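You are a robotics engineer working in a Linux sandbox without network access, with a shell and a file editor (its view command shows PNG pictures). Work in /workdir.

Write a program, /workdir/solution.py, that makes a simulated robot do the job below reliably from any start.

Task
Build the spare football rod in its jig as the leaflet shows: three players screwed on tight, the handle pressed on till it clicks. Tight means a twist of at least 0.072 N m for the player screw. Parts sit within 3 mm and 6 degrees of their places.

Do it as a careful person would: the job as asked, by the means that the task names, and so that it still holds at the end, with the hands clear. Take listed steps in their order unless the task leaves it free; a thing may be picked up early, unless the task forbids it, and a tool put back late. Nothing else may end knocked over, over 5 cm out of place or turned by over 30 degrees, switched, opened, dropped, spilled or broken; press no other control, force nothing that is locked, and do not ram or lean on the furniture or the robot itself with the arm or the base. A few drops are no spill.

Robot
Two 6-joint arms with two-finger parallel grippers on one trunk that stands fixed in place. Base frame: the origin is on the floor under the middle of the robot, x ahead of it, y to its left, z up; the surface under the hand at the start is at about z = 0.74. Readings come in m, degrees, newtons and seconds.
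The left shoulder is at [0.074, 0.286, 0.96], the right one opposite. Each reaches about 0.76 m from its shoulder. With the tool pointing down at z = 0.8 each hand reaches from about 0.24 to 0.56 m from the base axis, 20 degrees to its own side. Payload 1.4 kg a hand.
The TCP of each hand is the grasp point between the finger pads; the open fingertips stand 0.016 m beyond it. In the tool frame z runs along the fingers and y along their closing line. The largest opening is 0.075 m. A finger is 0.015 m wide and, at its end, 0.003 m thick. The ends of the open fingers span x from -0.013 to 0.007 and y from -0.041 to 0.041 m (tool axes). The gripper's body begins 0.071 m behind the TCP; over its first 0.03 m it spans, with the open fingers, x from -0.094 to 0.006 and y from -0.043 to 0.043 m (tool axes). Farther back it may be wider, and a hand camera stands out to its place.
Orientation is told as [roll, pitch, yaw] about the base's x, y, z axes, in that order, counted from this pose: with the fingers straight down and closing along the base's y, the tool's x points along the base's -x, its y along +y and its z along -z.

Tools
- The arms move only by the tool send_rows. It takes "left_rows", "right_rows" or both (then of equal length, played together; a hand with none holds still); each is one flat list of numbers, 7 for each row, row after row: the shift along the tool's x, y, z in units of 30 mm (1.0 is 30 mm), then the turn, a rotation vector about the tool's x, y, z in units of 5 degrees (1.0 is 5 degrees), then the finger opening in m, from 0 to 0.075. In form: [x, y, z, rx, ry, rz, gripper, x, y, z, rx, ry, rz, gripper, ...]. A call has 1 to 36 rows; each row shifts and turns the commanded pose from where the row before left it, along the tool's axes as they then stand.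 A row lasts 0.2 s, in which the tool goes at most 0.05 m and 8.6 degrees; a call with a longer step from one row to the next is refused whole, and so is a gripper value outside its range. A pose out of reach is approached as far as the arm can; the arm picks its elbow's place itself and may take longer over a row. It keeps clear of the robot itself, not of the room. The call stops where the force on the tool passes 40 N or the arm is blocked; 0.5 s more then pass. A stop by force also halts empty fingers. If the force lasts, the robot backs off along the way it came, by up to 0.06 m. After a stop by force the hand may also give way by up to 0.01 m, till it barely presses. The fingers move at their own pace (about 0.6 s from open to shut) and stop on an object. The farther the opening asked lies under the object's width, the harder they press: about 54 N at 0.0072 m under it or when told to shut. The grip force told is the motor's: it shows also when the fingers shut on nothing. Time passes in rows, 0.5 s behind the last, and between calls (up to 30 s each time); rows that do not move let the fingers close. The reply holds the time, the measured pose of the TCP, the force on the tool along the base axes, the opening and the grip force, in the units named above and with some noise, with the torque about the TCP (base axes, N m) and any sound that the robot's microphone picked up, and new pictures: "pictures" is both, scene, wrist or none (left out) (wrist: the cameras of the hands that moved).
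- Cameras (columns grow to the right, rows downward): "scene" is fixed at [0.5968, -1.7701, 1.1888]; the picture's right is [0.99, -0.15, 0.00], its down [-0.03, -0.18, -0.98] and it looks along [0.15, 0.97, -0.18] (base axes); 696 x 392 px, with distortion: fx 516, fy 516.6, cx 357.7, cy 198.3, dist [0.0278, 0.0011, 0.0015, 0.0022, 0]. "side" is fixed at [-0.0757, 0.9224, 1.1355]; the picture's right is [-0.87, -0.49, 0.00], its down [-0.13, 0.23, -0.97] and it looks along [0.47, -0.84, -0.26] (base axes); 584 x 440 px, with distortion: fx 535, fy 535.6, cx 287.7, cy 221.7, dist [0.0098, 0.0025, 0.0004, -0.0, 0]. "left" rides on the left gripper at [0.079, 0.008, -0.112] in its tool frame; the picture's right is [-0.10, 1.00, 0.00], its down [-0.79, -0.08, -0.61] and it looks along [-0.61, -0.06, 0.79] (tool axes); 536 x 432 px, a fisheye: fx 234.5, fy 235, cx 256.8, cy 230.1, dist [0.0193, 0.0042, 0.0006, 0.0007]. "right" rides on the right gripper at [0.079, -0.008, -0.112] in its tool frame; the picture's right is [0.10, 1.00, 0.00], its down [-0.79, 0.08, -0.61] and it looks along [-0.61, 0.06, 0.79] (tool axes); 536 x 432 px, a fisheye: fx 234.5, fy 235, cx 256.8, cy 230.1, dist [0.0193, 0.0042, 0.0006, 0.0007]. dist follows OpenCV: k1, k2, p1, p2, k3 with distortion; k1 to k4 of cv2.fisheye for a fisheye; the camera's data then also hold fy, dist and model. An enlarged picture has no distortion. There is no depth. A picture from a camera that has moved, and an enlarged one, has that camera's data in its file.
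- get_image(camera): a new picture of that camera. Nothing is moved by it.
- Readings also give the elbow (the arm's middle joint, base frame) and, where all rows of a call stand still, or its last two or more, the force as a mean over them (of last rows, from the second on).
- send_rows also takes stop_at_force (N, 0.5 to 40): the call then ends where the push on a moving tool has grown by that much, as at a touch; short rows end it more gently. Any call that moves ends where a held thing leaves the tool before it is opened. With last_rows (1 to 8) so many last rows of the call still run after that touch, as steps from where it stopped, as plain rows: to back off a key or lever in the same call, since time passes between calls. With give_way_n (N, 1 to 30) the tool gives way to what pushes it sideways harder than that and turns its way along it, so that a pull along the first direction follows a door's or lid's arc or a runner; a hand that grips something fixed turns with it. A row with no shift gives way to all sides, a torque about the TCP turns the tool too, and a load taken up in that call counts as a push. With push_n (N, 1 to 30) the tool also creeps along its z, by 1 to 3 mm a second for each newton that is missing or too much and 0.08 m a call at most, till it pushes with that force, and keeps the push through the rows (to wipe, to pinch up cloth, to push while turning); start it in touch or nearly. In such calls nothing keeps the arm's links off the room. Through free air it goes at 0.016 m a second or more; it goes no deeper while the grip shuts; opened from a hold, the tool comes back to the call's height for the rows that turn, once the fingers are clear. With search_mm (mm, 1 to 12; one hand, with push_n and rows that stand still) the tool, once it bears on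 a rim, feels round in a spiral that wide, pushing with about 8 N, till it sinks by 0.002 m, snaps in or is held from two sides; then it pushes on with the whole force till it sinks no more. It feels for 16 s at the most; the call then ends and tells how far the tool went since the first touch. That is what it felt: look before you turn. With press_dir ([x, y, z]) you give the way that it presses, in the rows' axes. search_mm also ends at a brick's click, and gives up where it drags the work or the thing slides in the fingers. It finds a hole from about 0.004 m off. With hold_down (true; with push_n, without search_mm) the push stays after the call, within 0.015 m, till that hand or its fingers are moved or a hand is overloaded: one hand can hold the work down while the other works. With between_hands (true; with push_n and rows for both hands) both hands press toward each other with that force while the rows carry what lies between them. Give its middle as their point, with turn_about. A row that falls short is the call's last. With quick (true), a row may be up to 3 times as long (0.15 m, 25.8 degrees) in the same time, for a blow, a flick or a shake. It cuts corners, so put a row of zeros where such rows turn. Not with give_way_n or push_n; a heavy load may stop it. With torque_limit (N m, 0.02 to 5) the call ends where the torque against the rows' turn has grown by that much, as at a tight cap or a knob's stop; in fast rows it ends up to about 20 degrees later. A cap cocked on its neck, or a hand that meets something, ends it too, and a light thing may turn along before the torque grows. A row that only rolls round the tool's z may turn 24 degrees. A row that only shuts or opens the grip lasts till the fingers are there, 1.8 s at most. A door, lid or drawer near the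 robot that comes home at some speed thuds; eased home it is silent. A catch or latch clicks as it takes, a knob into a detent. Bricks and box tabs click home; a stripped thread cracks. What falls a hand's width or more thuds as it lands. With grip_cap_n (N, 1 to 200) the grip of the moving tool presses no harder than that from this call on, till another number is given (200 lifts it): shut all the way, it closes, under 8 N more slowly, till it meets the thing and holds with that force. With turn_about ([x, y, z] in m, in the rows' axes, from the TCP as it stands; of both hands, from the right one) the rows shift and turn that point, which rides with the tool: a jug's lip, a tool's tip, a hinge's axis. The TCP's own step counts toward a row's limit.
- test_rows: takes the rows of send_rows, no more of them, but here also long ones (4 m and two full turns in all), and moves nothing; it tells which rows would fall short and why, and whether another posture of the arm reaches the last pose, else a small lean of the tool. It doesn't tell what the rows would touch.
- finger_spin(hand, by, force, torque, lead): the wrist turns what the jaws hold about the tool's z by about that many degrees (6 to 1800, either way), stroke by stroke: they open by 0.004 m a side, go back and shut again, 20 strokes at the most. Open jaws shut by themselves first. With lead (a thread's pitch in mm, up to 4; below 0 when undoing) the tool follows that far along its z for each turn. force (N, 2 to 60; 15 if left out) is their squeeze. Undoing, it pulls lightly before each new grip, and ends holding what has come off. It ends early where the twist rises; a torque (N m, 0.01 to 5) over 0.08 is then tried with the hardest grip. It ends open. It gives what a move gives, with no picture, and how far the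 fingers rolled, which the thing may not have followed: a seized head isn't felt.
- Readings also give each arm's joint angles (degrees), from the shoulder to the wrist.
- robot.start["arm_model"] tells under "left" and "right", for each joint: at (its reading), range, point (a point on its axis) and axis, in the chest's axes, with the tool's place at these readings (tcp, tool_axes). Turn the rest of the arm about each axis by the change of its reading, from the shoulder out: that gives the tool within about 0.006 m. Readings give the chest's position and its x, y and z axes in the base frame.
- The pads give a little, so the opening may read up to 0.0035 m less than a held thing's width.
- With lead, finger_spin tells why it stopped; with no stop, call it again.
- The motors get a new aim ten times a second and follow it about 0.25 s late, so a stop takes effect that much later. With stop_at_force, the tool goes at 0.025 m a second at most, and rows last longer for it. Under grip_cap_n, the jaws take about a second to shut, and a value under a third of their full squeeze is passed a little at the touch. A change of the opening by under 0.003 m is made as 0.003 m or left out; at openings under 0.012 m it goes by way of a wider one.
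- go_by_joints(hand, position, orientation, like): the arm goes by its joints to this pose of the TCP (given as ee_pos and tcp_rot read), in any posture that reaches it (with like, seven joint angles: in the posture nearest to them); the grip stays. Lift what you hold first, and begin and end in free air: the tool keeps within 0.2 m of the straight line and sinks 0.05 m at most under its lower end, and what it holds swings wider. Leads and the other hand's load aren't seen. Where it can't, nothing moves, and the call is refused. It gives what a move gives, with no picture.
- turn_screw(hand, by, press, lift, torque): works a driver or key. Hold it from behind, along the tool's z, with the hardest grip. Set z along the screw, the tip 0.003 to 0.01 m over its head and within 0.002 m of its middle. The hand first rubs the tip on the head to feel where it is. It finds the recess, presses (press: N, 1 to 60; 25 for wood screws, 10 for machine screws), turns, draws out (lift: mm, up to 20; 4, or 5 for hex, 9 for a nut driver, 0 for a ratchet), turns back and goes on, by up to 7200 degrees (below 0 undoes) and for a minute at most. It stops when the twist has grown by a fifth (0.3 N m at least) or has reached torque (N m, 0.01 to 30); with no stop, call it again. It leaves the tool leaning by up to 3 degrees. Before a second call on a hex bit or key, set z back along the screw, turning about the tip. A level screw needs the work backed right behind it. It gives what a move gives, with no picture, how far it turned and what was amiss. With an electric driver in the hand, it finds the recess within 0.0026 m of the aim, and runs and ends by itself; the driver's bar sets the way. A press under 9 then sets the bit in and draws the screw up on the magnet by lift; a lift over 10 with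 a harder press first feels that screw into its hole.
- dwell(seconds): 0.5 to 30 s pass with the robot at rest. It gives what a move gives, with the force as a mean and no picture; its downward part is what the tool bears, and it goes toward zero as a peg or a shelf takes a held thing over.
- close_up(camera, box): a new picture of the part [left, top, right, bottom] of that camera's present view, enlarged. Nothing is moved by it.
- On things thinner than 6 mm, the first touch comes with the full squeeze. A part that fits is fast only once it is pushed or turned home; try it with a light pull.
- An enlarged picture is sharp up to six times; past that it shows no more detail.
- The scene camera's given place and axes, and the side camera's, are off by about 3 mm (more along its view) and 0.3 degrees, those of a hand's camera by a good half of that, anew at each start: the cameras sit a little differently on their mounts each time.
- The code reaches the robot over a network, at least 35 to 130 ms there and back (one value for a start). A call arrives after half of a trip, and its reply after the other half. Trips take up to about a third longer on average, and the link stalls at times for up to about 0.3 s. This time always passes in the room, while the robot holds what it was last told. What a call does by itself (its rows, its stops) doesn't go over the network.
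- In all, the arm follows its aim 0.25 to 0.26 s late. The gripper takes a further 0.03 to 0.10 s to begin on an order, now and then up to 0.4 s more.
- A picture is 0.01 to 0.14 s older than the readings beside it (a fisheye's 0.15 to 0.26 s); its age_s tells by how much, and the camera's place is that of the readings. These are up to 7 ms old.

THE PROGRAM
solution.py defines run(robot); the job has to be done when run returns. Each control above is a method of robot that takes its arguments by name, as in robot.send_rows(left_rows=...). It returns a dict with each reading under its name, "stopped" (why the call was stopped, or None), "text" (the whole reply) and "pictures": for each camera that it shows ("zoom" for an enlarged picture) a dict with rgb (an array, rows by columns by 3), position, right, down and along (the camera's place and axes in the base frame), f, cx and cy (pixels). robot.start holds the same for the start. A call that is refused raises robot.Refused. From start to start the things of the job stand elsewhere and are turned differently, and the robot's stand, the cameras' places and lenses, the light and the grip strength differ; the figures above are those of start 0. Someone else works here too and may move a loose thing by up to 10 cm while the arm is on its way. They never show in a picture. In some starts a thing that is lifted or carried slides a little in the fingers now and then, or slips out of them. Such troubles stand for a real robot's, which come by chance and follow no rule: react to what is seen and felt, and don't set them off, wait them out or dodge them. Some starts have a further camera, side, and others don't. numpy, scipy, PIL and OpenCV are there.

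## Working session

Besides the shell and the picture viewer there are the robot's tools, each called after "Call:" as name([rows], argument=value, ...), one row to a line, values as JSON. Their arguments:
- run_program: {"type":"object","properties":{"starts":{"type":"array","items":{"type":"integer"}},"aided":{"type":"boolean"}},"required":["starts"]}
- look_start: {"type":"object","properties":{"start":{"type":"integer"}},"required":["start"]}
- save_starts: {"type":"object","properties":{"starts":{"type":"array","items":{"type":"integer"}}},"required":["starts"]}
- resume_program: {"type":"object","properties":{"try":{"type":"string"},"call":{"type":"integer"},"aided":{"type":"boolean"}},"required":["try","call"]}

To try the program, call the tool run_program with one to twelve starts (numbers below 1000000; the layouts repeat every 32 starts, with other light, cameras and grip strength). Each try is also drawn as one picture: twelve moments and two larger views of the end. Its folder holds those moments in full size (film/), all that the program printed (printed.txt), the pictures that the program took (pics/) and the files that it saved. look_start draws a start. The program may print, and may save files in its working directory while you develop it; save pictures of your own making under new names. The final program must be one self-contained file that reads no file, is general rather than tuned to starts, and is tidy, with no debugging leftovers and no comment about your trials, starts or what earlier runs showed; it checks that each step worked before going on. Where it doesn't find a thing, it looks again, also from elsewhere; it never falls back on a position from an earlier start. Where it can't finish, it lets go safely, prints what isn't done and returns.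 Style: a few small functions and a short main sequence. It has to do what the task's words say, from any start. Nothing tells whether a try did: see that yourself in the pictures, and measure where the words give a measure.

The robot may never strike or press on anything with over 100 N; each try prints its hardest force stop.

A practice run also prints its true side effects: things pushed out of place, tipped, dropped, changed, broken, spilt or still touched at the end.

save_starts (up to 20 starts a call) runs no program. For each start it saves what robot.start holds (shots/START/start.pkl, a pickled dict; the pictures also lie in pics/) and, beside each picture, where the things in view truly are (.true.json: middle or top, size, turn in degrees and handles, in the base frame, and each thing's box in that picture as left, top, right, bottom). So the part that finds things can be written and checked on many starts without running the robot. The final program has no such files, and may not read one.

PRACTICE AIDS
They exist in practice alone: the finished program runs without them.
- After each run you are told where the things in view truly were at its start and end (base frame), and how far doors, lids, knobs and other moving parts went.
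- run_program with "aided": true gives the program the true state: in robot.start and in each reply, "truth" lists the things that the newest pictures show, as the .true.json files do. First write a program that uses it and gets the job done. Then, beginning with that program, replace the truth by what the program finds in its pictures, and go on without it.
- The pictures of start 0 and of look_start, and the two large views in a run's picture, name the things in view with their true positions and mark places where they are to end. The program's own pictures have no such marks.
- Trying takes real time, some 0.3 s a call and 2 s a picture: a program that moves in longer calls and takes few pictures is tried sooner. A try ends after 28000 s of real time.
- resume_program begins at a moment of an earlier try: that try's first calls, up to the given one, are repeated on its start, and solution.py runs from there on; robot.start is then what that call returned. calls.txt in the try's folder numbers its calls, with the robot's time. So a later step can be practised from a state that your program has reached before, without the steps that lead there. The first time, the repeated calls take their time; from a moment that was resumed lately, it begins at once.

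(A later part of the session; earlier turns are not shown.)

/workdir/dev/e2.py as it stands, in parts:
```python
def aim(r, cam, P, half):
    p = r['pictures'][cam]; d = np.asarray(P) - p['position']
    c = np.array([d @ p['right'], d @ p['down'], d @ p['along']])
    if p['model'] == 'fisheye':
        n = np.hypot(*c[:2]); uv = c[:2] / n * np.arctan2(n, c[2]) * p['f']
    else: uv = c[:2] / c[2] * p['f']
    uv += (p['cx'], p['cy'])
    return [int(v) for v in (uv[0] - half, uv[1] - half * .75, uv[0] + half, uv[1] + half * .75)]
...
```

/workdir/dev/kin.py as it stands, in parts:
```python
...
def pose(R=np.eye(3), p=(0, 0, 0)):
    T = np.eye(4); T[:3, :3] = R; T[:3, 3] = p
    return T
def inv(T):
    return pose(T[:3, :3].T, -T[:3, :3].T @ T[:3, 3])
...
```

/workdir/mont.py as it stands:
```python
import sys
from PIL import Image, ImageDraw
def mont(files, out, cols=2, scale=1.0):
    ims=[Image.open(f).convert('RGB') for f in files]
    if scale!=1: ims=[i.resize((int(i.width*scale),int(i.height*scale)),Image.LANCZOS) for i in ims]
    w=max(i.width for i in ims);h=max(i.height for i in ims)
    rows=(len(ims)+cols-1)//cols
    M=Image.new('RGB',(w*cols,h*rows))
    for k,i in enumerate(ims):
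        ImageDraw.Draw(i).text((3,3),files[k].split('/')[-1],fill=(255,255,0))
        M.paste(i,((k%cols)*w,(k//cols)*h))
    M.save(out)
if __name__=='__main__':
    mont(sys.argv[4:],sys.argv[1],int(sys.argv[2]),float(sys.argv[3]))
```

```bash
cd /workdir; sed -n 1,85p runs/004*/printed.txt | cut -c1-150 | awk 'NR<=19 || NR%2==1 {print substr($0,1,110)} NR>19 && NR%2==0 {print}' | sed 's/left cmd//' | head -80; Z=(runs/004*/pics/*zoom.png); python3 mont.py /tmp/a.png 3 0.8 ${Z[@]:0:12}; python3 mont.py /tmp/b.png 3 1 ${Z[@]: -4} $(ls runs/004*/pics/*right.png | tail -2)
```

```text
right cmd [ 0.3  -0.2   0.98] err mm [1.9 0.4 0. ] rot [-0.7  0.3 -0.3] F [0.0, 1.0, 0.3] [-0.01, 0.05, -0.02]
 [0.45 0.19 0.9 ] err mm [-4.6 -2.9  4.4] rot [-0.4  0.3  0.1] F [-5.4, 1.2, -1.8] [-0.05, 0.02, 0.04]
 [0.45 0.19 0.88] err mm [ 0.  -3.8  7.5] rot [-0.6 -0.5  0.1] F [0.1, -0.4, 2.3] [0.0, 0.01, -0.01] 0
 [0.49 0.19 0.83] err mm [-3.6 -2.3  5.8] rot [-0.3 -0.   0. ] F [-5.9, 1.3, -0.3] [0.01, 0.07, 0.05] 
 [0.49 0.19 0.83] err mm [-1.2  0.1 -3.7] rot [-0.4  0.8  0.2] F [3.8, -0.5, -0.8] [-0.01, 0.1, -0.03]
 [0.49 0.19 0.83] err mm [-0.7  0.8 -4.1] rot [-0.2  1.1  0.3] F [4.2, -0.1, -1.2] [-0.06, 0.08, -0.05
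 [0.49 0.19 0.83] err mm [-0.6 -2.   3.6] rot [-0.2 -0.7 -0.8] F [-2.4, 0.7, 0.0] [0.0, -0.02, -0.04] 
 [0.48 0.21 0.83] err mm [-1.6 -2.7  2.8] rot [-0.4  0.  -0.5] F [-4.6, 0.9, -0.5] [-0.03, -0.02, -0.0
 [0.47 0.21 0.83] err mm [ 2.6 -0.9  3. ] rot [ 0.3 -0.7 -0.6] F [2.1, -0.2, 1.2] [0.04, -0.01, 0.01] 
 [0.47 0.21 0.83] err mm [0.3 0.5 3.2] rot [ 0.6 -0.2 -0. ] F [-3.8, -0.4, 0.4] [0.03, -0.01, 0.06] 0.
 [0.47 0.19 0.83] err mm [-0.4  1.5  2.6] rot [-0.5 -0.2  0.6] F [-2.1, 0.3, -0.2] [-0.03, 0.0, 0.06] 
 [0.47 0.19 0.83] err mm [-1.4  3.1 -4.7] rot [0.6 0.8 0.9] F [5.0, -1.1, 0.0] [0.04, 0.04, 0.05] 0.07
 [0.47 0.17 0.83] err mm [-0.8  2.9 -0.6] rot [ 0.4 -0.1  0.8] F [-4.8, 1.6, -0.7] [-0.06, -0.04, 0.07
 [0.46 0.17 0.83] err mm [ 1.7  2.1 -5.6] rot [0.5 0.3 0.8] F [3.4, -1.0, -0.6] [0.03, -0.06, 0.05] 0.
 [0.46 0.17 0.83] err mm [-2.1  0.  -4.7] rot [0.7 0.9 0.1] F [5.8, -1.3, -0.2] [0.07, 0.02, 0.04] 0.0
 [0.46 0.17 0.83] err mm [-0.5  0.4  3.5] rot [-0.4 -0.2  0.9] F [-3.3, 0.3, -0.7] [-0.06, -0.01, 0.04
 [0.44 0.19 0.85] err mm [-0.3 -1.4  2.4] rot [-0.7 -0.3 -0.3] F [-4.6, 3.1, -0.2] [-0.02, -0.04, -0.0
 [0.4  0.19 0.85] err mm [-2.2  0.4 -5.4] rot [ 0.6  1.  -0.9] F [4.8, -1.6, -0.7] [0.04, 0.04, -0.03]
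 [0.4  0.19 0.92] err mm [ 0.6  1.4 -2.1] rot [-0.1  0.4  0. ] F [5.2, -0.4, 1.7] [0.01, 0.03, 0.04] 0
 [0.49 0.19 0.83] err mm [-2.9 -3.2  5.3] rot [-0.4  0.1  0.3] F [-5.5, 0.9, 0.0] [-0.05, 0.04, 0.06] 0.0752 None 34.6
 [0.491 0.19  0.83 ] err mm [-4.4 -2.8  3.6] rot [-0.3  0.3  0.3] F [-3.5, 1.2, -0.6] [-0.02, 0.04, 0.
     [14.2, 43.7, 0.0, 76.9, 50.0, 92.1, 14.3] [-13.9  44.   77.2  49.1   2.4 -13.7]
 [0.492 0.19  0.83 ] err mm [-3.1 -3.3  3.9] rot [-0.4  0.1  0.3] F [-4.0, -0.2, 0.0] [-0.03, 0.0, 0.0
     [14.2, 44.0, 0.0, 76.3, 50.0, 92.1, 14.3] [-13.9  44.2  76.8  49.3   2.4 -13.7]
 [0.494 0.19  0.83 ] err mm [-2.6 -3.8  2.9] rot [-0.4 -0.1  0.3] F [-3.9, 0.5, -0.3] [-0.03, -0.03, 0
     [14.2, 44.5, 0.0, 75.7, 50.0, 92.1, 14.3] [-13.8  44.7  76.   49.6   2.4 -13.6]
 [0.496 0.19  0.83 ] err mm [-0.8 -3.7  3.4] rot [-0.5 -0.4  0.3] F [-4.6, 0.9, -0.1] [-0.02, -0.04, 0
     [14.0, 44.9, 0.0, 74.7, 50.1, 92.1, 14.2] [-13.8  45.1  75.2  50.    2.4 -13.6]
 [0.498 0.19  0.83 ] err mm [-0.4 -3.7  4. ] rot [-0.5 -0.4  0.3] F [-4.4, 0.6, -1.4] [-0.05, 0.0, 0.0
     [14.0, 45.5, 0.0, 73.7, 50.6, 92.1, 14.1] [-13.7  45.6  74.3  50.3   2.4 -13.5]
 [0.5  0.19 0.83] err mm [-1.1 -3.5  3.8] rot [-0.5 -0.4  0.3] F [-5.8, 1.7, 0.0] [-0.05, -0.05, 0.04]
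     [13.9, 45.8, 0.0, 73.2, 50.8, 92.1, 14.0] [-13.7  46.1  73.5  50.7   2.4 -13.5]
 [0.498 0.19  0.83 ] err mm [ 1.1 -3.5  4.1] rot [-0.5 -0.5  0.3] F [-1.0, -0.1, 0.0] [-0.04, 0.01, 0.
     [13.9, 45.8, 0.0, 73.2, 50.8, 92.1, 14.1] [-13.7  45.6  74.3  50.3   2.4 -13.5]
 [0.496 0.19  0.83 ] err mm [ 0.7 -3.1  2. ] rot [-0.4 -0.1  0.3] F [3.0, -0.3, 0.2] [-0.06, 0.01, 0.0
     [13.9, 45.8, 0.0, 73.6, 50.8, 92.1, 14.1] [-13.8  45.1  75.2  50.    2.4 -13.6]
 [0.494 0.19  0.83 ] err mm [-1.8 -2.1 -2. ] rot [-0.2  0.7  0.3] F [2.3, -0.4, -0.1] [-0.01, 0.02, 0.
     [13.9, 45.8, 0.0, 74.5, 50.7, 92.1, 14.1] [-13.8  44.7  76.   49.6   2.4 -13.6]
 [0.492 0.19  0.83 ] err mm [-3.1 -1.4 -4.6] rot [-0.1  1.2  0.3] F [2.1, -0.7, 0.1] [0.01, 0.04, 0.04
     [13.9, 45.6, 0.0, 75.4, 50.4, 92.1, 14.1] [-13.9  44.2  76.8  49.3   2.4 -13.7]
 [0.49 0.19 0.83] err mm [-2.8 -1.4 -5.9] rot [-0.1  1.3  0.3] F [6.4, -1.8, -1.2] [0.0, 0.04, 0.03] 0
     [14.0, 45.4, 0.0, 76.1, 50.0, 92.1, 14.1] [-14.   43.8  77.6  49.    2.4 -13.8]
 [0.488 0.19  0.83 ] err mm [-2.4 -0.8 -4.9] rot [-0.1  1.2  0.3] F [3.3, -1.1, 0.2] [-0.04, 0.02, 0.0
     [14.0, 44.9, 0.0, 76.8, 49.8, 92.1, 14.1] [-14.   43.3  78.3  48.6   2.4 -13.8]
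 [0.486 0.19  0.83 ] err mm [-2.3 -1.1 -5. ] rot [-0.1  1.2  0.2] F [3.7, -0.6, -1.1] [-0.03, 0.03, -0
     [14.1, 44.4, 0.0, 77.6, 49.4, 92.1, 14.1] [-14.1  42.9  79.1  48.3   2.4 -13.9]
 [0.482 0.19  0.83 ] err mm [-2.9 -0.6 -5.8] rot [-0.1  1.3  0.2] F [3.7, -0.8, -1.4] [-0.01, 0.05, 0.
     [14.2, 43.6, 0.0, 79.4, 48.6, 92.1, 14.2] [-14.2  42.   80.6  47.6   2.4 -14. ]
 [0.49 0.19 0.83] err mm [-0.3 -2.1  3.5] rot [-0.5 -0.4  0.2] F [-3.4, -0.1, 0.2] [-0.03, 0.02, 0.03]
     [14.0, 43.6, 0.0, 77.1, 49.1, 92.1, 14.1] [-14.   43.8  77.6  49.    2.4 -13.8]
 [0.49  0.191 0.83 ] err mm [-0.1 -2.   3.6] rot [-0.5 -0.4  0.3] F [-2.1, 0.2, 0.0] [-0.04, -0.03, 0.
     [13.9, 43.6, 0.0, 77.1, 49.1, 92.1, 14.1] [-13.8  43.7  77.7  48.9   2.4 -13.6]
 [0.49  0.192 0.83 ] err mm [-0.1 -2.9  3.5] rot [-0.5 -0.4  0.3] F [-3.0, 0.4, -0.4] [-0.05, -0.02, 0
     [13.9, 43.6, 0.0, 77.1, 49.1, 92.1, 14.1] [-13.7  43.7  77.8  48.9   2.4 -13.5]
 [0.49  0.194 0.83 ] err mm [ 0.5 -3.7  3.6] rot [-0.5 -0.4  0.3] F [0.1, -0.7, -0.2] [0.0, -0.02, 0.0
     [13.7, 43.6, 0.0, 77.1, 49.1, 92.1, 13.9] [-13.5  43.6  78.   48.8   2.3 -13.3]
 [0.49  0.196 0.83 ] err mm [ 0.9 -3.6  3.4] rot [-0.4 -0.4  0.3] F [-2.8, 0.7, 0.2] [-0.03, -0.01, 0.
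     [13.5, 43.6, 0.0, 77.1, 49.1, 92.1, 13.7] [-13.2  43.4  78.1  48.7   2.3 -13. ]
 [0.49  0.198 0.83 ] err mm [ 1.3 -3.8  3.8] rot [-0.4 -0.4  0.3] F [-0.1, 0.0, 0.5] [-0.02, 0.0, 0.0]
     [13.2, 43.6, 0.0, 77.1, 49.1, 92.1, 13.4] [-13.   43.3  78.3  48.6   2.2 -12.8]
 [0.49 0.2  0.83] err mm [ 1.6 -3.6  3.7] rot [-0.3 -0.4  0.3] F [0.5, 0.2, 1.0] [-0.02, -0.02, -0.01]
     [13.0, 43.6, 0.0, 77.1, 49.1, 92.1, 13.2] [-12.7  43.2  78.5  48.5   2.2 -12.6]
 [0.49  0.198 0.83 ] err mm [ 1.5 -2.1  3.5] rot [-0.3 -0.4  0.3] F [-0.1, -0.2, 0.1] [-0.03, 0.04, 0.
     [13.0, 43.6, 0.0, 77.1, 49.1, 92.1, 13.2] [-13.   43.3  78.3  48.6   2.2 -12.8]
 [0.49  0.196 0.83 ] err mm [ 1.3 -0.6  3. ] rot [-0.3 -0.4  0.2] F [-2.8, 0.8, -0.3] [-0.01, -0.04, -
     [13.1, 43.6, 0.0, 77.1, 49.1, 92.1, 13.2] [-13.2  43.4  78.1  48.7   2.3 -13. ]
 [0.49  0.194 0.83 ] err mm [1.2 0.5 3.2] rot [-0.3 -0.4  0.1] F [-1.4, 0.4, -0.1] [-0.04, 0.0, -0.02]
     [13.2, 43.6, 0.0, 77.1, 49.1, 92.1, 13.3] [-13.5  43.6  78.   48.8   2.3 -13.3]
 [0.49  0.192 0.83 ] err mm [1.  1.6 3.3] rot [-0.3 -0.4  0.1] F [-1.8, 0.5, 0.2] [0.0, -0.01, -0.06] 
     [13.3, 43.6, 0.0, 77.1, 49.1, 92.1, 13.3] [-13.7  43.7  77.8  48.9   2.4 -13.5]
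 [0.49 0.19 0.83] err mm [0.6 1.4 3.4] rot [-0.3 -0.4 -0.1] F [-3.4, 0.0, 0.0] [-0.04, -0.02, -0.07] 0
     [13.6, 43.6, 0.0, 77.0, 49.2, 92.1, 13.4] [-14.   43.8  77.6  49.    2.4 -13.8]
 [0.49  0.188 0.83 ] err mm [-0.3  1.1  3.2] rot [-0.4 -0.4 -0.1] F [-3.0, 1.2, -0.1] [0.0, -0.04, -0.
     [13.9, 43.7, 0.0, 77.0, 49.2, 92.1, 13.7] [-14.2  43.9  77.4  49.1   2.4 -14. ]
 [0.49  0.186 0.83 ] err mm [0.8 2.2 3.6] rot [-0.4 -0.4 -0.1] F [-4.6, 1.7, 0.2] [-0.04, 0.02, -0.04]
     [14.0, 43.8, 0.0, 76.6, 49.4, 92.1, 13.8] [-14.5  44.   77.1  49.2   2.5 -14.2]
 [0.49  0.182 0.83 ] err mm [0.2 1.1 3.5] rot [-0.4 -0.3 -0.1] F [-3.8, 1.3, 1.1] [-0.01, 0.01, -0.03]
     [14.6, 44.1, 0.0, 76.3, 49.5, 92.2, 14.4] [-14.9  44.3  76.7  49.4   2.6 -14.7]
 [0.49 0.19 0.83] err mm [ 1.4 -3.3  3.7] rot [-0.4 -0.4  0. ] F [1.6, -0.6, 0.5] [-0.02, -0.01, 0.02]
     [14.1, 44.0, 0.0, 76.3, 49.5, 92.1, 14.0] [-14.   43.8  77.6  49.    2.4 -13.8]
```

View /tmp/a.png

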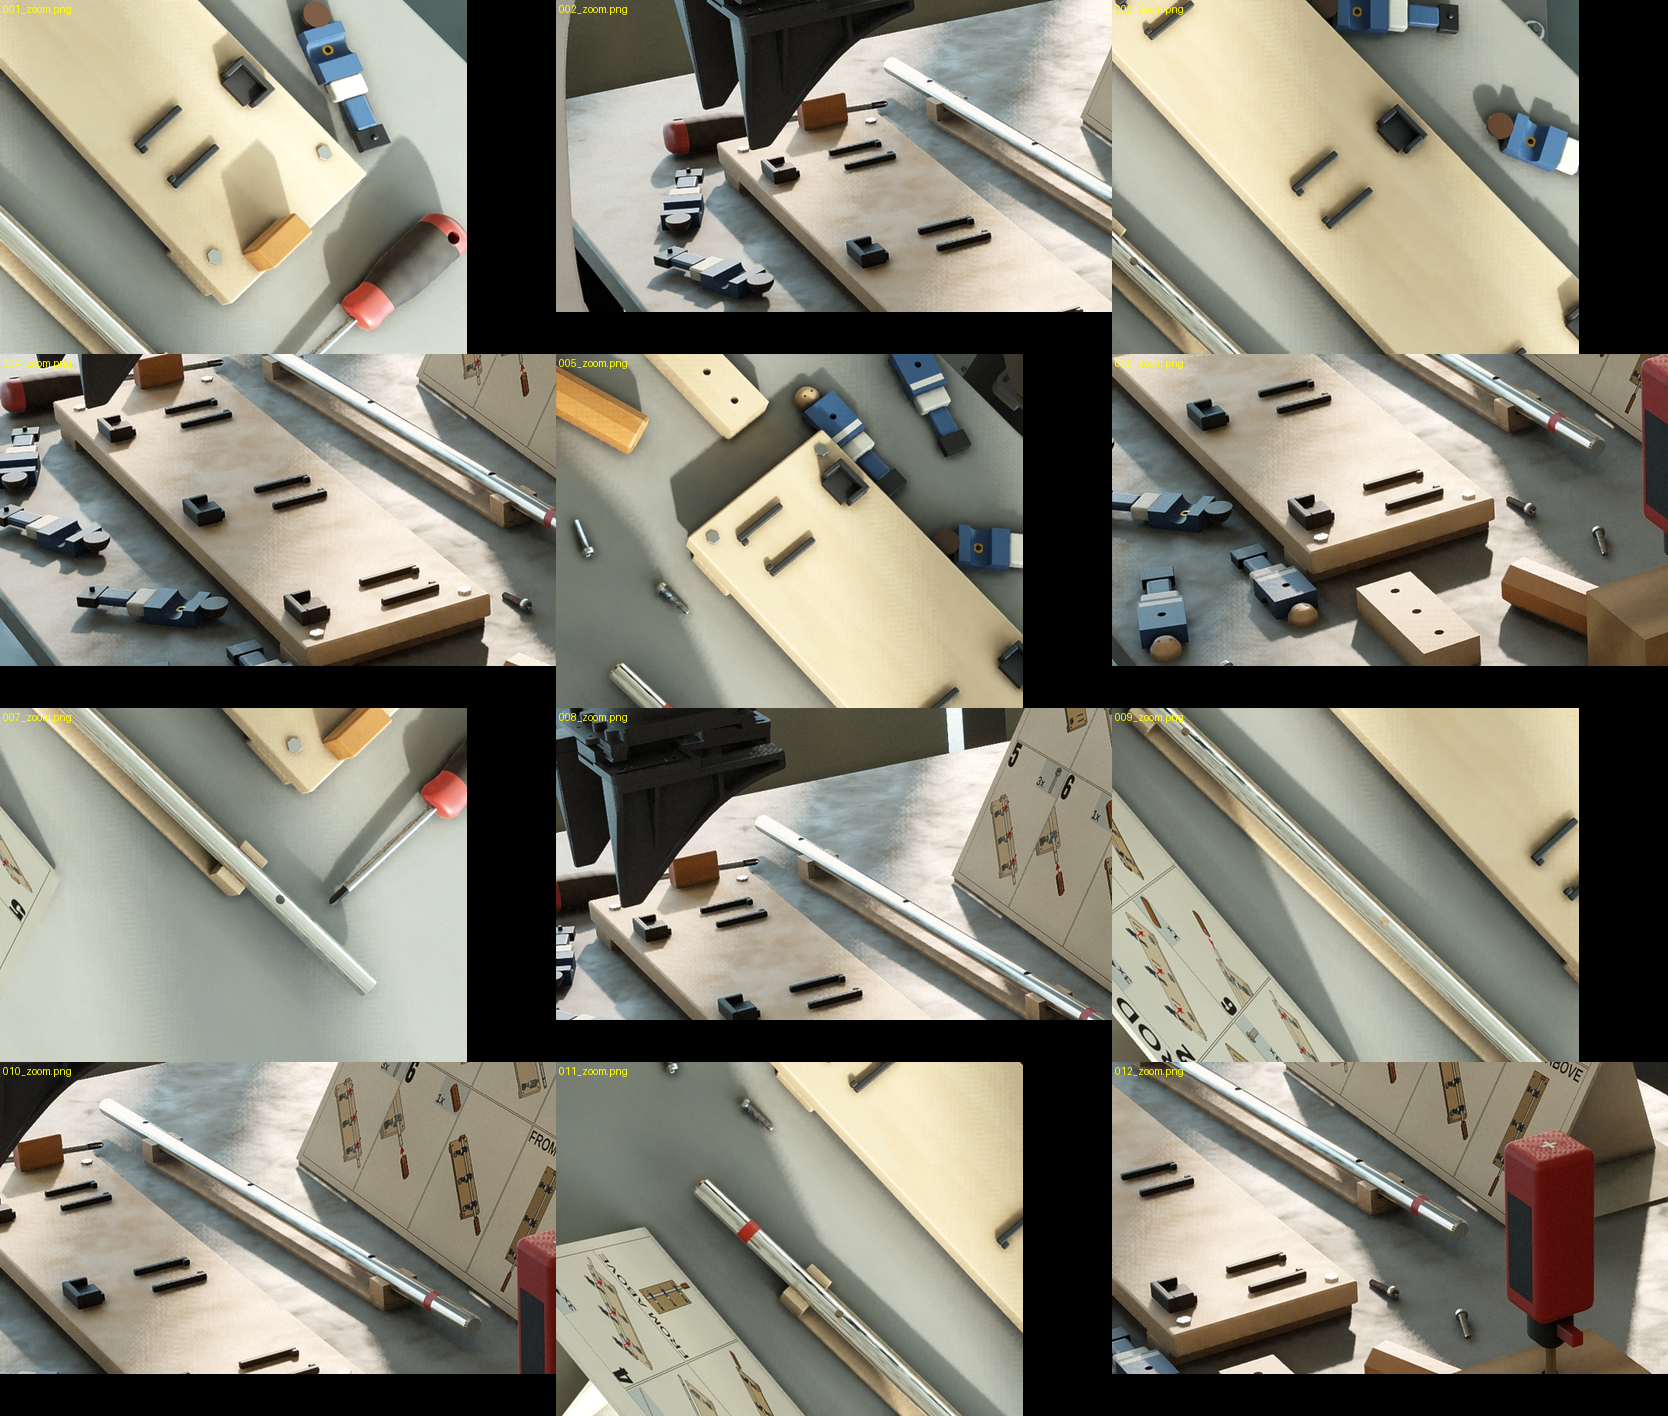

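View /tmp/b.png

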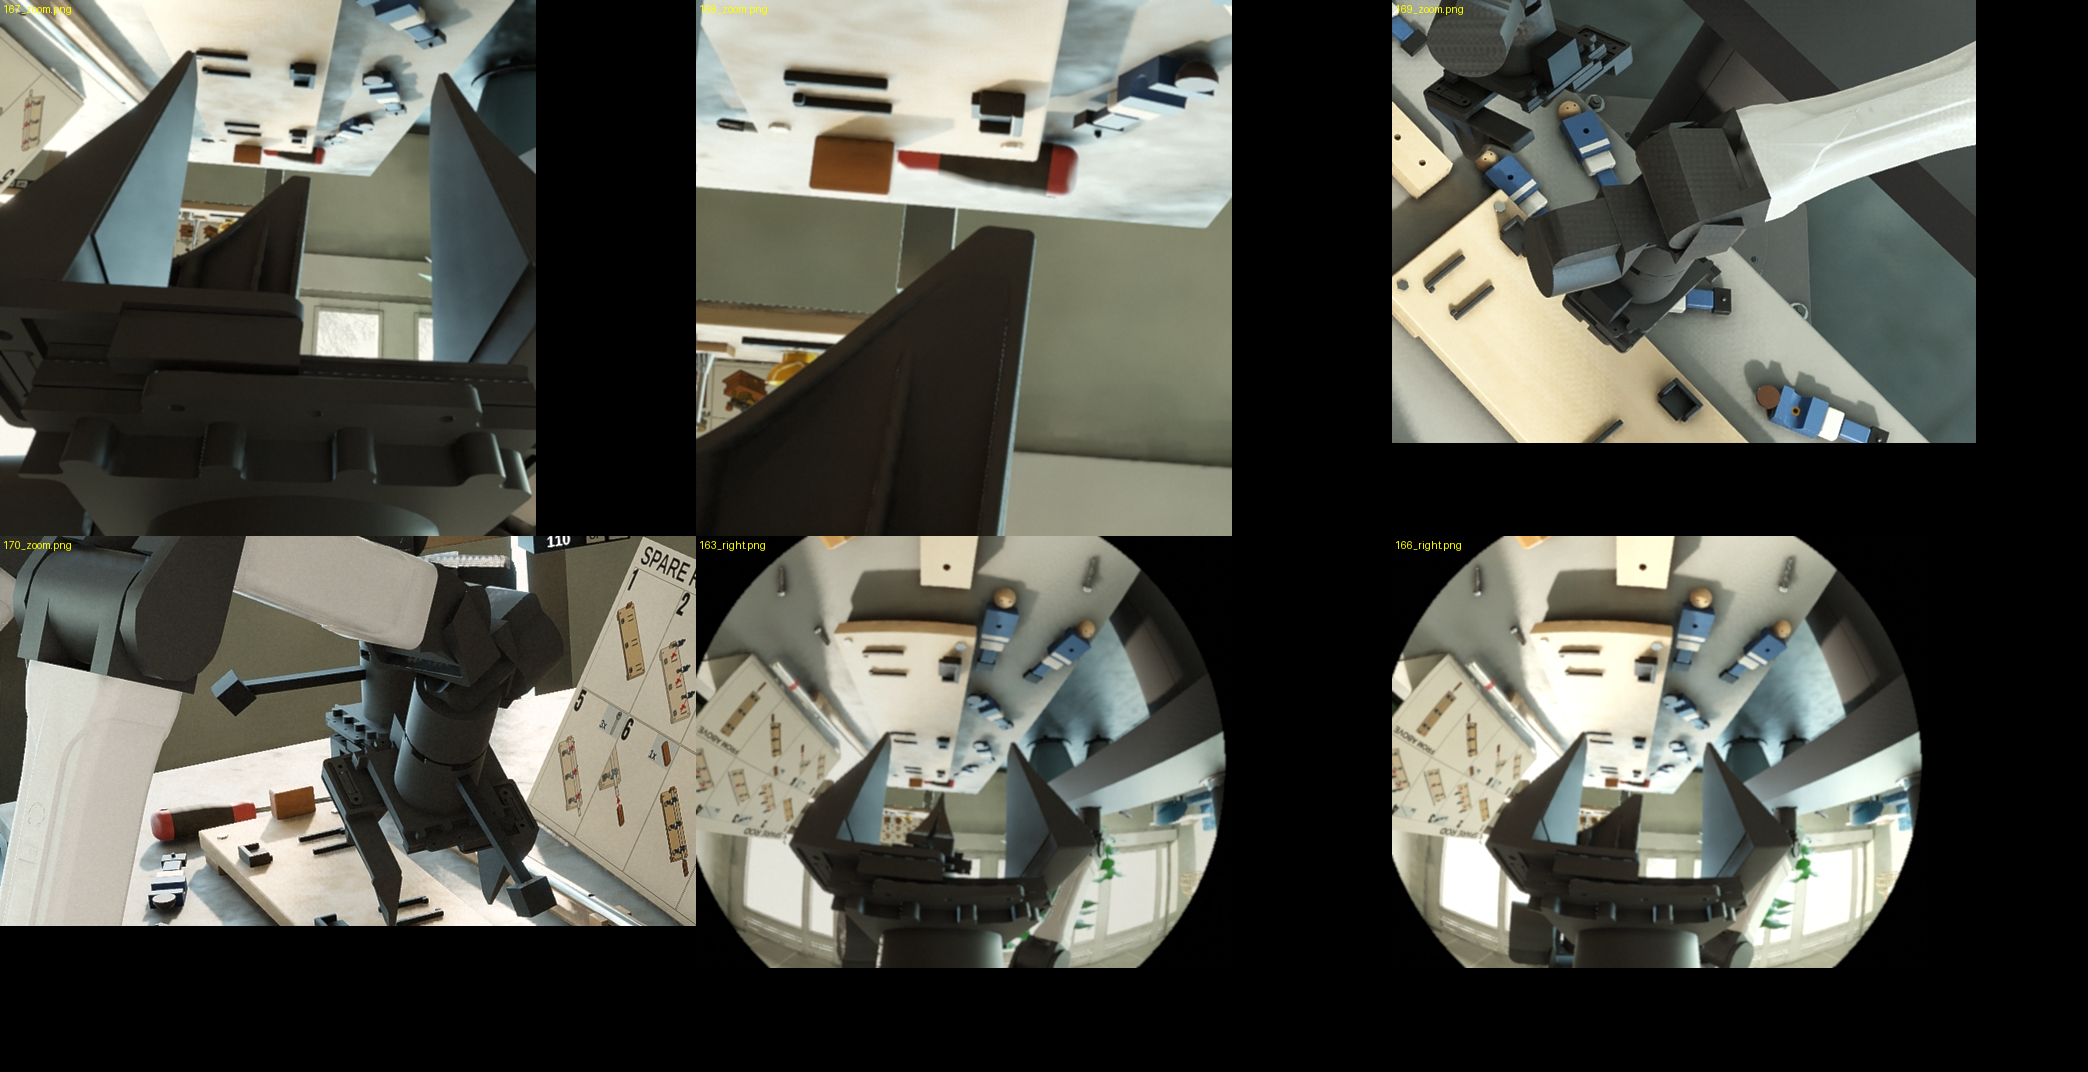

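```bash
cd /workdir
cat > dev/vis.py <<'E'
import cv2
MM = 0.001
def unit(v):
    v = np.asarray(v, float)
    return v / np.maximum(np.linalg.norm(v, axis=-1, keepdims=True), 1e-12)
def apply(T, P):
    return np.asarray(P) @ T[:3, :3].T + T[:3, 3]
def twist(d):
    return pose(Rot.from_rotvec(d[3:]).as_matrix(), d[:3])
def untwist(T):
    return np.r_[T[:3, 3], Rot.from_matrix(T[:3, :3]).as_rotvec()]

ANY, DARK, BLUE, WARM, RED = np.array([[0, 0, 0], [-.58, -.58, -.58], [-.9, -.2, .5], [.7, 0, -.7], [.5, -.9, -.4]])

class Shape:
    """Edge samples (place, tangent, the two face normals, fillet radius, tone) and solid boxes; built in mm."""
    def __init__(self, step=2.0):
        self.step, self.rows, self.solids = step, np.zeros((0, 16)), []
    def add(self, P, T, n1, n2, radius, tone):
        columns = [P * MM, T, n1, n2, [radius * MM], tone]
        self.rows = np.vstack([self.rows, np.hstack([np.broadcast_to(c, (len(P), np.shape(c)[-1])) for c in columns])])
    def edge(self, a, b, n1, n2, radius=0, tone=ANY, step=None):
        a, b = np.array(a, float), np.array(b, float)
        n = max(1, int(np.linalg.norm(b - a) / (step or self.step) + 0.37))
        self.add(a + np.outer((np.arange(n) + 0.5) / n, b - a), unit(b - a), n1, n2, radius, tone)
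    def box(self, lo, hi, radius=0, tone=ANY, step=None):
        self.solids.append(np.array([lo, hi], float) * MM)
        corner = np.array([np.add(lo, radius), np.subtract(hi, radius)], float)
        for i, j, k in ((0, 1, 2), (1, 2, 0), (2, 0, 1)):
            for sj in (0, 1):
                for sk in (0, 1):
                    ends = corner.copy()
                    ends[:, j], ends[:, k] = corner[sj, j], corner[sk, k]
                    self.edge(*ends, np.eye(3)[j] * (2 * sj - 1), np.eye(3)[k] * (2 * sk - 1), radius, tone, step)
    def ring(self, centre, radius, normal=Z, tone=ANY, n=16, hole=False):
        u = unit(np.cross(normal, (0.3, 0.5, 0.7)))
        angle = np.arange(n)[:, None] * 2 * np.pi / n
        out = np.cos(angle) * u + np.sin(angle) * np.cross(normal, u)
        self.add(centre + radius * out, np.cross(normal, out), normal, unit(normal + 0.01 * out) if hole else out, 0, tone)
        return self
    def tube(self, a, b, radius, tone=ANY, step=None):
        u = unit(np.cross(np.subtract(b, a), (0.3, 0.5, 0.7)))
        v = np.cross(unit(np.subtract(b, a)), u)
        for n1, n2 in ((u, v), (v, -u), (-u, -v), (-v, u)):
            self.edge(a, b, n1, n2, radius, tone, step)

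class View:
    """A picture with its lens; `eye` is the camera's pose in the frame in which things are placed."""
    def __init__(self, picture, eye=None):
        self.p = picture
        self.rgb = picture['rgb'].astype(np.float32)
        self.eye = pose(np.array([picture['right'], picture['down'], picture['along']]).T, picture['position']) if eye is None else eye
        self.eye[:3, :3] = Rot.from_matrix(self.eye[:3, :3]).as_matrix()
        self.free = np.zeros(self.rgb.shape[:2], np.uint8)
        self.free[3:-3, 3:-3] = 1
    def project(self, P):
        c, p = apply(inv(self.eye), P), self.p
        off = np.maximum(np.linalg.norm(c[..., :2], axis=-1, keepdims=True), 1e-9)
        if p.get('model') == 'fisheye':
            t = np.arctan2(off, c[..., 2:])
            r = t * np.polyval(np.r_[p['dist'][::-1], 1], t * t)
        else:
            r = off / np.maximum(c[..., 2:], 1e-3)
            if 'dist' in p: r = r * (1 + p['dist'][0] * r * r)
        return c[..., :2] / off * r * (p['f'], p.get('fy', p['f'])) + (p['cx'], p['cy'])
    def sees(self, uv):
        h, w = self.free.shape
        return self.free[np.clip(uv[..., 1], 0, h - 1).astype(int), np.clip(uv[..., 0], 0, w - 1).astype(int)] > 0

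def sample(image, uv):
    return cv2.remap(image, uv.astype(np.float32), None, cv2.INTER_LINEAR, borderMode=cv2.BORDER_REPLICATE)

def behind(P, eye, solids, slack=0.25 * MM):
    """Which of the points one of the boxes hides from the eye."""
    if not len(solids): return np.zeros(len(P), bool)
    ray = (eye - P)[:, None, None] + 1e-12
    t = (np.array(solids) + [[slack], [-slack]] - P[:, None, None]) / ray
    near, far = t.min(2).max(2), t.max(2).min(2)
    return ((near < far) & (far > 0) & (near < 1)).any(1)

def outline(view, shape, T, others=(), index=None):
    """The shape's visible edge points: place on the shape, pixel, outward normal in the picture, tone."""
    eye = apply(inv(T), view.eye[:3, 3])
    rows = shape.rows if index is None else shape.rows[index]
    P, tangent, n1, n2, radius, tone = np.split(rows, [3, 6, 9, 12, 13], 1)
    ray = unit(eye - P)
    f1, f2 = (n1 * ray).sum(1), (n2 * ray).sum(1)
    rim, hole = f1 * f2 < 0, ((n1 * n2).sum(1) > 0.99) & (f1 > 0.15)
    out = unit(np.cross(tangent, ray))
    out *= np.sign((out * np.where(hole[:, None], n2 - n1, n1 + n2)).sum(1, keepdims=True) + 1e-15)
    P = P + radius * out
    uv = view.project(apply(T, P))
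    along = unit(view.project(apply(T, P + 0.1 * MM * tangent)) - uv)
    normal = along[:, ::-1] * (1, -1)
    normal *= np.sign((normal * (view.project(apply(T, P + 0.1 * MM * out)) - uv)).sum(1, keepdims=True))
    if index is None:
        crease = (np.minimum(f1, f2) > 0.12) & (radius[:, 0] == 0)
        keep = (rim | hole | crease) & view.sees(uv) & (np.abs((ray * tangent).sum(1)) < 0.96)
        keep[keep] = ~behind(P[keep], eye, shape.solids)
        for solids, place in others:
            keep[keep] = ~behind(apply(inv(place) @ T, P[keep]), apply(inv(place), view.eye[:3, 3]), solids, -0.7 * MM)
    else: keep = np.ones(len(P), bool)
    outline.index = np.flatnonzero(keep)
    return P[keep], uv[keep], normal[keep], (tone * (rim | hole)[:, None])[keep]

def motion(view, T, P, uv):
    """Pixels moved for each of the six small moves of the shape: n x 2 x 6."""
    return np.stack([(view.project(apply(T @ twist(d), P)) - uv) / 1e-5 for d in np.eye(6) * 1e-5], -1)

def contrast(step, tone):
    """How much a colour step (inside less outside) looks like the edge that is expected."""
    return np.where(tone.any(-1), np.maximum((step * tone).sum(-1), 0), 0.7 * np.linalg.norm(step, axis=-1))

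def search(view, shape, T, spread, others=(), tries=1500):
    """Rough placing: ever narrower random tries within `spread`, scored on ever sharper pictures."""
    rng = np.random.default_rng(0)
    P, uv, normal, tone = outline(view, shape, T, others)
    if len(P) < 10: return T
    pick = rng.permutation(len(P))[:160]
    P, uv, normal, tone = P[pick], uv[pick], normal[pick], tone[pick]
    J = motion(view, T, P, uv)
    moves = rng.normal(size=(tries, 6)) * spread
    moves[0] = 0
    width = np.sqrt(((J * spread) ** 2).sum((1, 2)).mean() / 2)
    for shrink in (0.4, 0.2, 0.1, 0.05):
        blur = float(np.clip(width * shrink * 0.5, 1.2, 7))
        image = cv2.GaussianBlur(view.rgb, (0, 0), blur * 0.7)
        at = uv + np.einsum('nij,mj->mni', J, moves)
        strength = contrast(sample(image, at - blur * normal) - sample(image, at + blur * normal), tone)
        score = (strength / (strength + 40)).mean(1) - 0.003 * ((moves / spread) ** 2).sum(1)
        best = moves[np.argsort(-score)[:15]]
        moves = np.vstack([best, best[rng.integers(15, size=tries // 2)] + rng.normal(size=(tries // 2, 6)) * spread * shrink])
    return T @ twist(best[0])

def peaks(view, uv, normal, tone, reach):
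    """Edge candidates across each outline point: their offsets (pixels) and strengths (0 to 1)."""
    k = np.arange(-reach - 2, reach + 3)
    line = uv[:, None] + k[None, :, None] * normal[:, None]
    side = normal[:, None, ::-1] * (1, -1)
    colour = sum(sample(view.rgb, line + s * side) for s in (-1.5, 0, 1.5)) / 3
    s = contrast(colour[:, :-2] - colour[:, 2:], tone[:, None])
    before, here, after = s[:, :-2], s[:, 1:-1], s[:, 2:]
    offset = k[2:-2] + 0.5 * (after - before) / np.maximum(2 * here - before - after, 1e-6)
    top = (here >= before) & (here > after) & (here > 4)
    return np.where(top, offset, 0), top * here / (here + 15) * (here / (here.max(1, keepdims=True) + 1e-6)) ** 0.5

def fit(view, shape, T, spread, others=(), reaches=(10, 5, 3)):
    """Fine placing on the picture's edges. Gives the pose, the share of the outline found and the information."""
    start, prior = T, np.diag(1 / np.asarray(spread) ** 2)
    for reach in reaches:
        P, uv, normal, tone = outline(view, shape, T, others)
        if len(P) < 10: return start, 0.0, np.zeros((6, 6))
        J = np.einsum('ni,nij->nj', normal, motion(view, T, P, uv))
        offset, strength = peaks(view, uv, normal, tone, reach)
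        gone, move = untwist(inv(start) @ T), np.zeros(6)
        for width in np.geomspace(reach * 0.6, max(0.6, reach * 0.2), 6):
            w = strength * np.exp(-0.5 * ((offset - (J @ move)[:, None]) / width) ** 2)
            w /= w.sum(1, keepdims=True) + 0.15
            information = J.T * w.sum(1) @ J / (1.5 * width) ** 2
            move = np.linalg.solve(information + prior, J.T @ (w * offset).sum(1) / (1.5 * width) ** 2 - prior @ gone)
        T = T @ twist(move)
    found = ((np.abs(offset - (J @ move)[:, None]) < 1.3) & (strength > 0.25)).any(1)
    fit.last = (outline.index, uv + normal * ((w * offset).sum(1) / (w.sum(1) + 1e-9))[:, None], normal, w.sum(1))
    return T, found.mean(), information
E
cat > dev/dbg.py <<'E'
from PIL import Image
def draw(view, items, scale=2, text=''):
    im = cv2.resize(view.p['rgb'], None, fx=scale, fy=scale, interpolation=cv2.INTER_CUBIC)
    im[cv2.resize(view.free, None, fx=scale, fy=scale, interpolation=cv2.INTER_NEAREST) == 0, 1] //= 2
    for it in items:
        P, uv, n, tone = outline(view, *it)
        for u, t in zip(uv, tone):
            cv2.circle(im, tuple(int(x) for x in ((u + 0.5) * scale - 0.5) * 16), 16, (255, 0, 0) if t.any() else (0, 255, 0), -1, cv2.LINE_AA, 4)
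    cv2.putText(im, text, (5, 18), 0, 0.6, (255, 255, 0), 2)
    return im
def sheet(ims, out, cols=2):
    h = max(i.shape[0] for i in ims); w = max(i.shape[1] for i in ims)
    M = np.zeros((h * ((len(ims) + cols - 1) // cols), w * cols, 3), np.uint8)
    for k, i in enumerate(ims): M[k // cols * h:k // cols * h + i.shape[0], k % cols * w:k % cols * w + i.shape[1]] = i
    Image.fromarray(M).save(out)
def topview(view, z, x0, x1, y0, y1, res=0.00025, grid=0.01):
    xs = np.arange(x1, x0, -res); ys = np.arange(y1, y0, -res)
    im = sample(view.p['rgb'], view.project(np.stack(np.broadcast_arrays(xs[:, None], ys[None, :], z), -1)))
    for x in np.arange(np.ceil(x0 / grid) * grid, x1, grid):
        r = int(round((x1 - x) / res)); cv2.line(im, (0, r), (12, r), (255, 0, 0)); cv2.putText(im, '%d' % round(x * 1000), (12, r + 4), 0, 0.35, (255, 0, 0))
        for y in np.arange(np.ceil(y0 / grid) * grid, y1, grid): cv2.circle(im, (int(round((y1 - y) / res)), r), 1, (255, 0, 0), -1)
    for y in np.arange(np.ceil(y0 / grid) * grid, y1, grid): cv2.putText(im, '%d' % round(y * 1000), (int((y1 - y) / res) - 10, 10), 0, 0.35, (255, 0, 0))
    return im
np.set_printoptions(precision=3, suppress=True, linewidth=200)
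import pickle
E
cat > /tmp/t.py <<'E'
for f in ('kin','vis','dbg'): exec(open(f'/workdir/dev/{f}.py').read())
log=pickle.load(open('/workdir/runs/004_start1/log.pkl','rb'))
V=[View(l[1]['pictures']['zoom']) for l in log[:12]]
sheet([topview(V[0],0.77,0.385,0.56,0.35,0.49),topview(V[2],0.77,0.385,0.56,0.12,0.26),topview(V[4],0.77,0.385,0.56,-0.07,0.07),topview(V[1],0.77,0.385,0.56,0.35,0.49),topview(V[3],0.77,0.385,0.56,0.12,0.26),topview(V[5],0.77,0.385,0.56,-0.07,0.07)],'/tmp/a.png',3)
E
python3 /tmp/t.py
```

```text
(no output)
```

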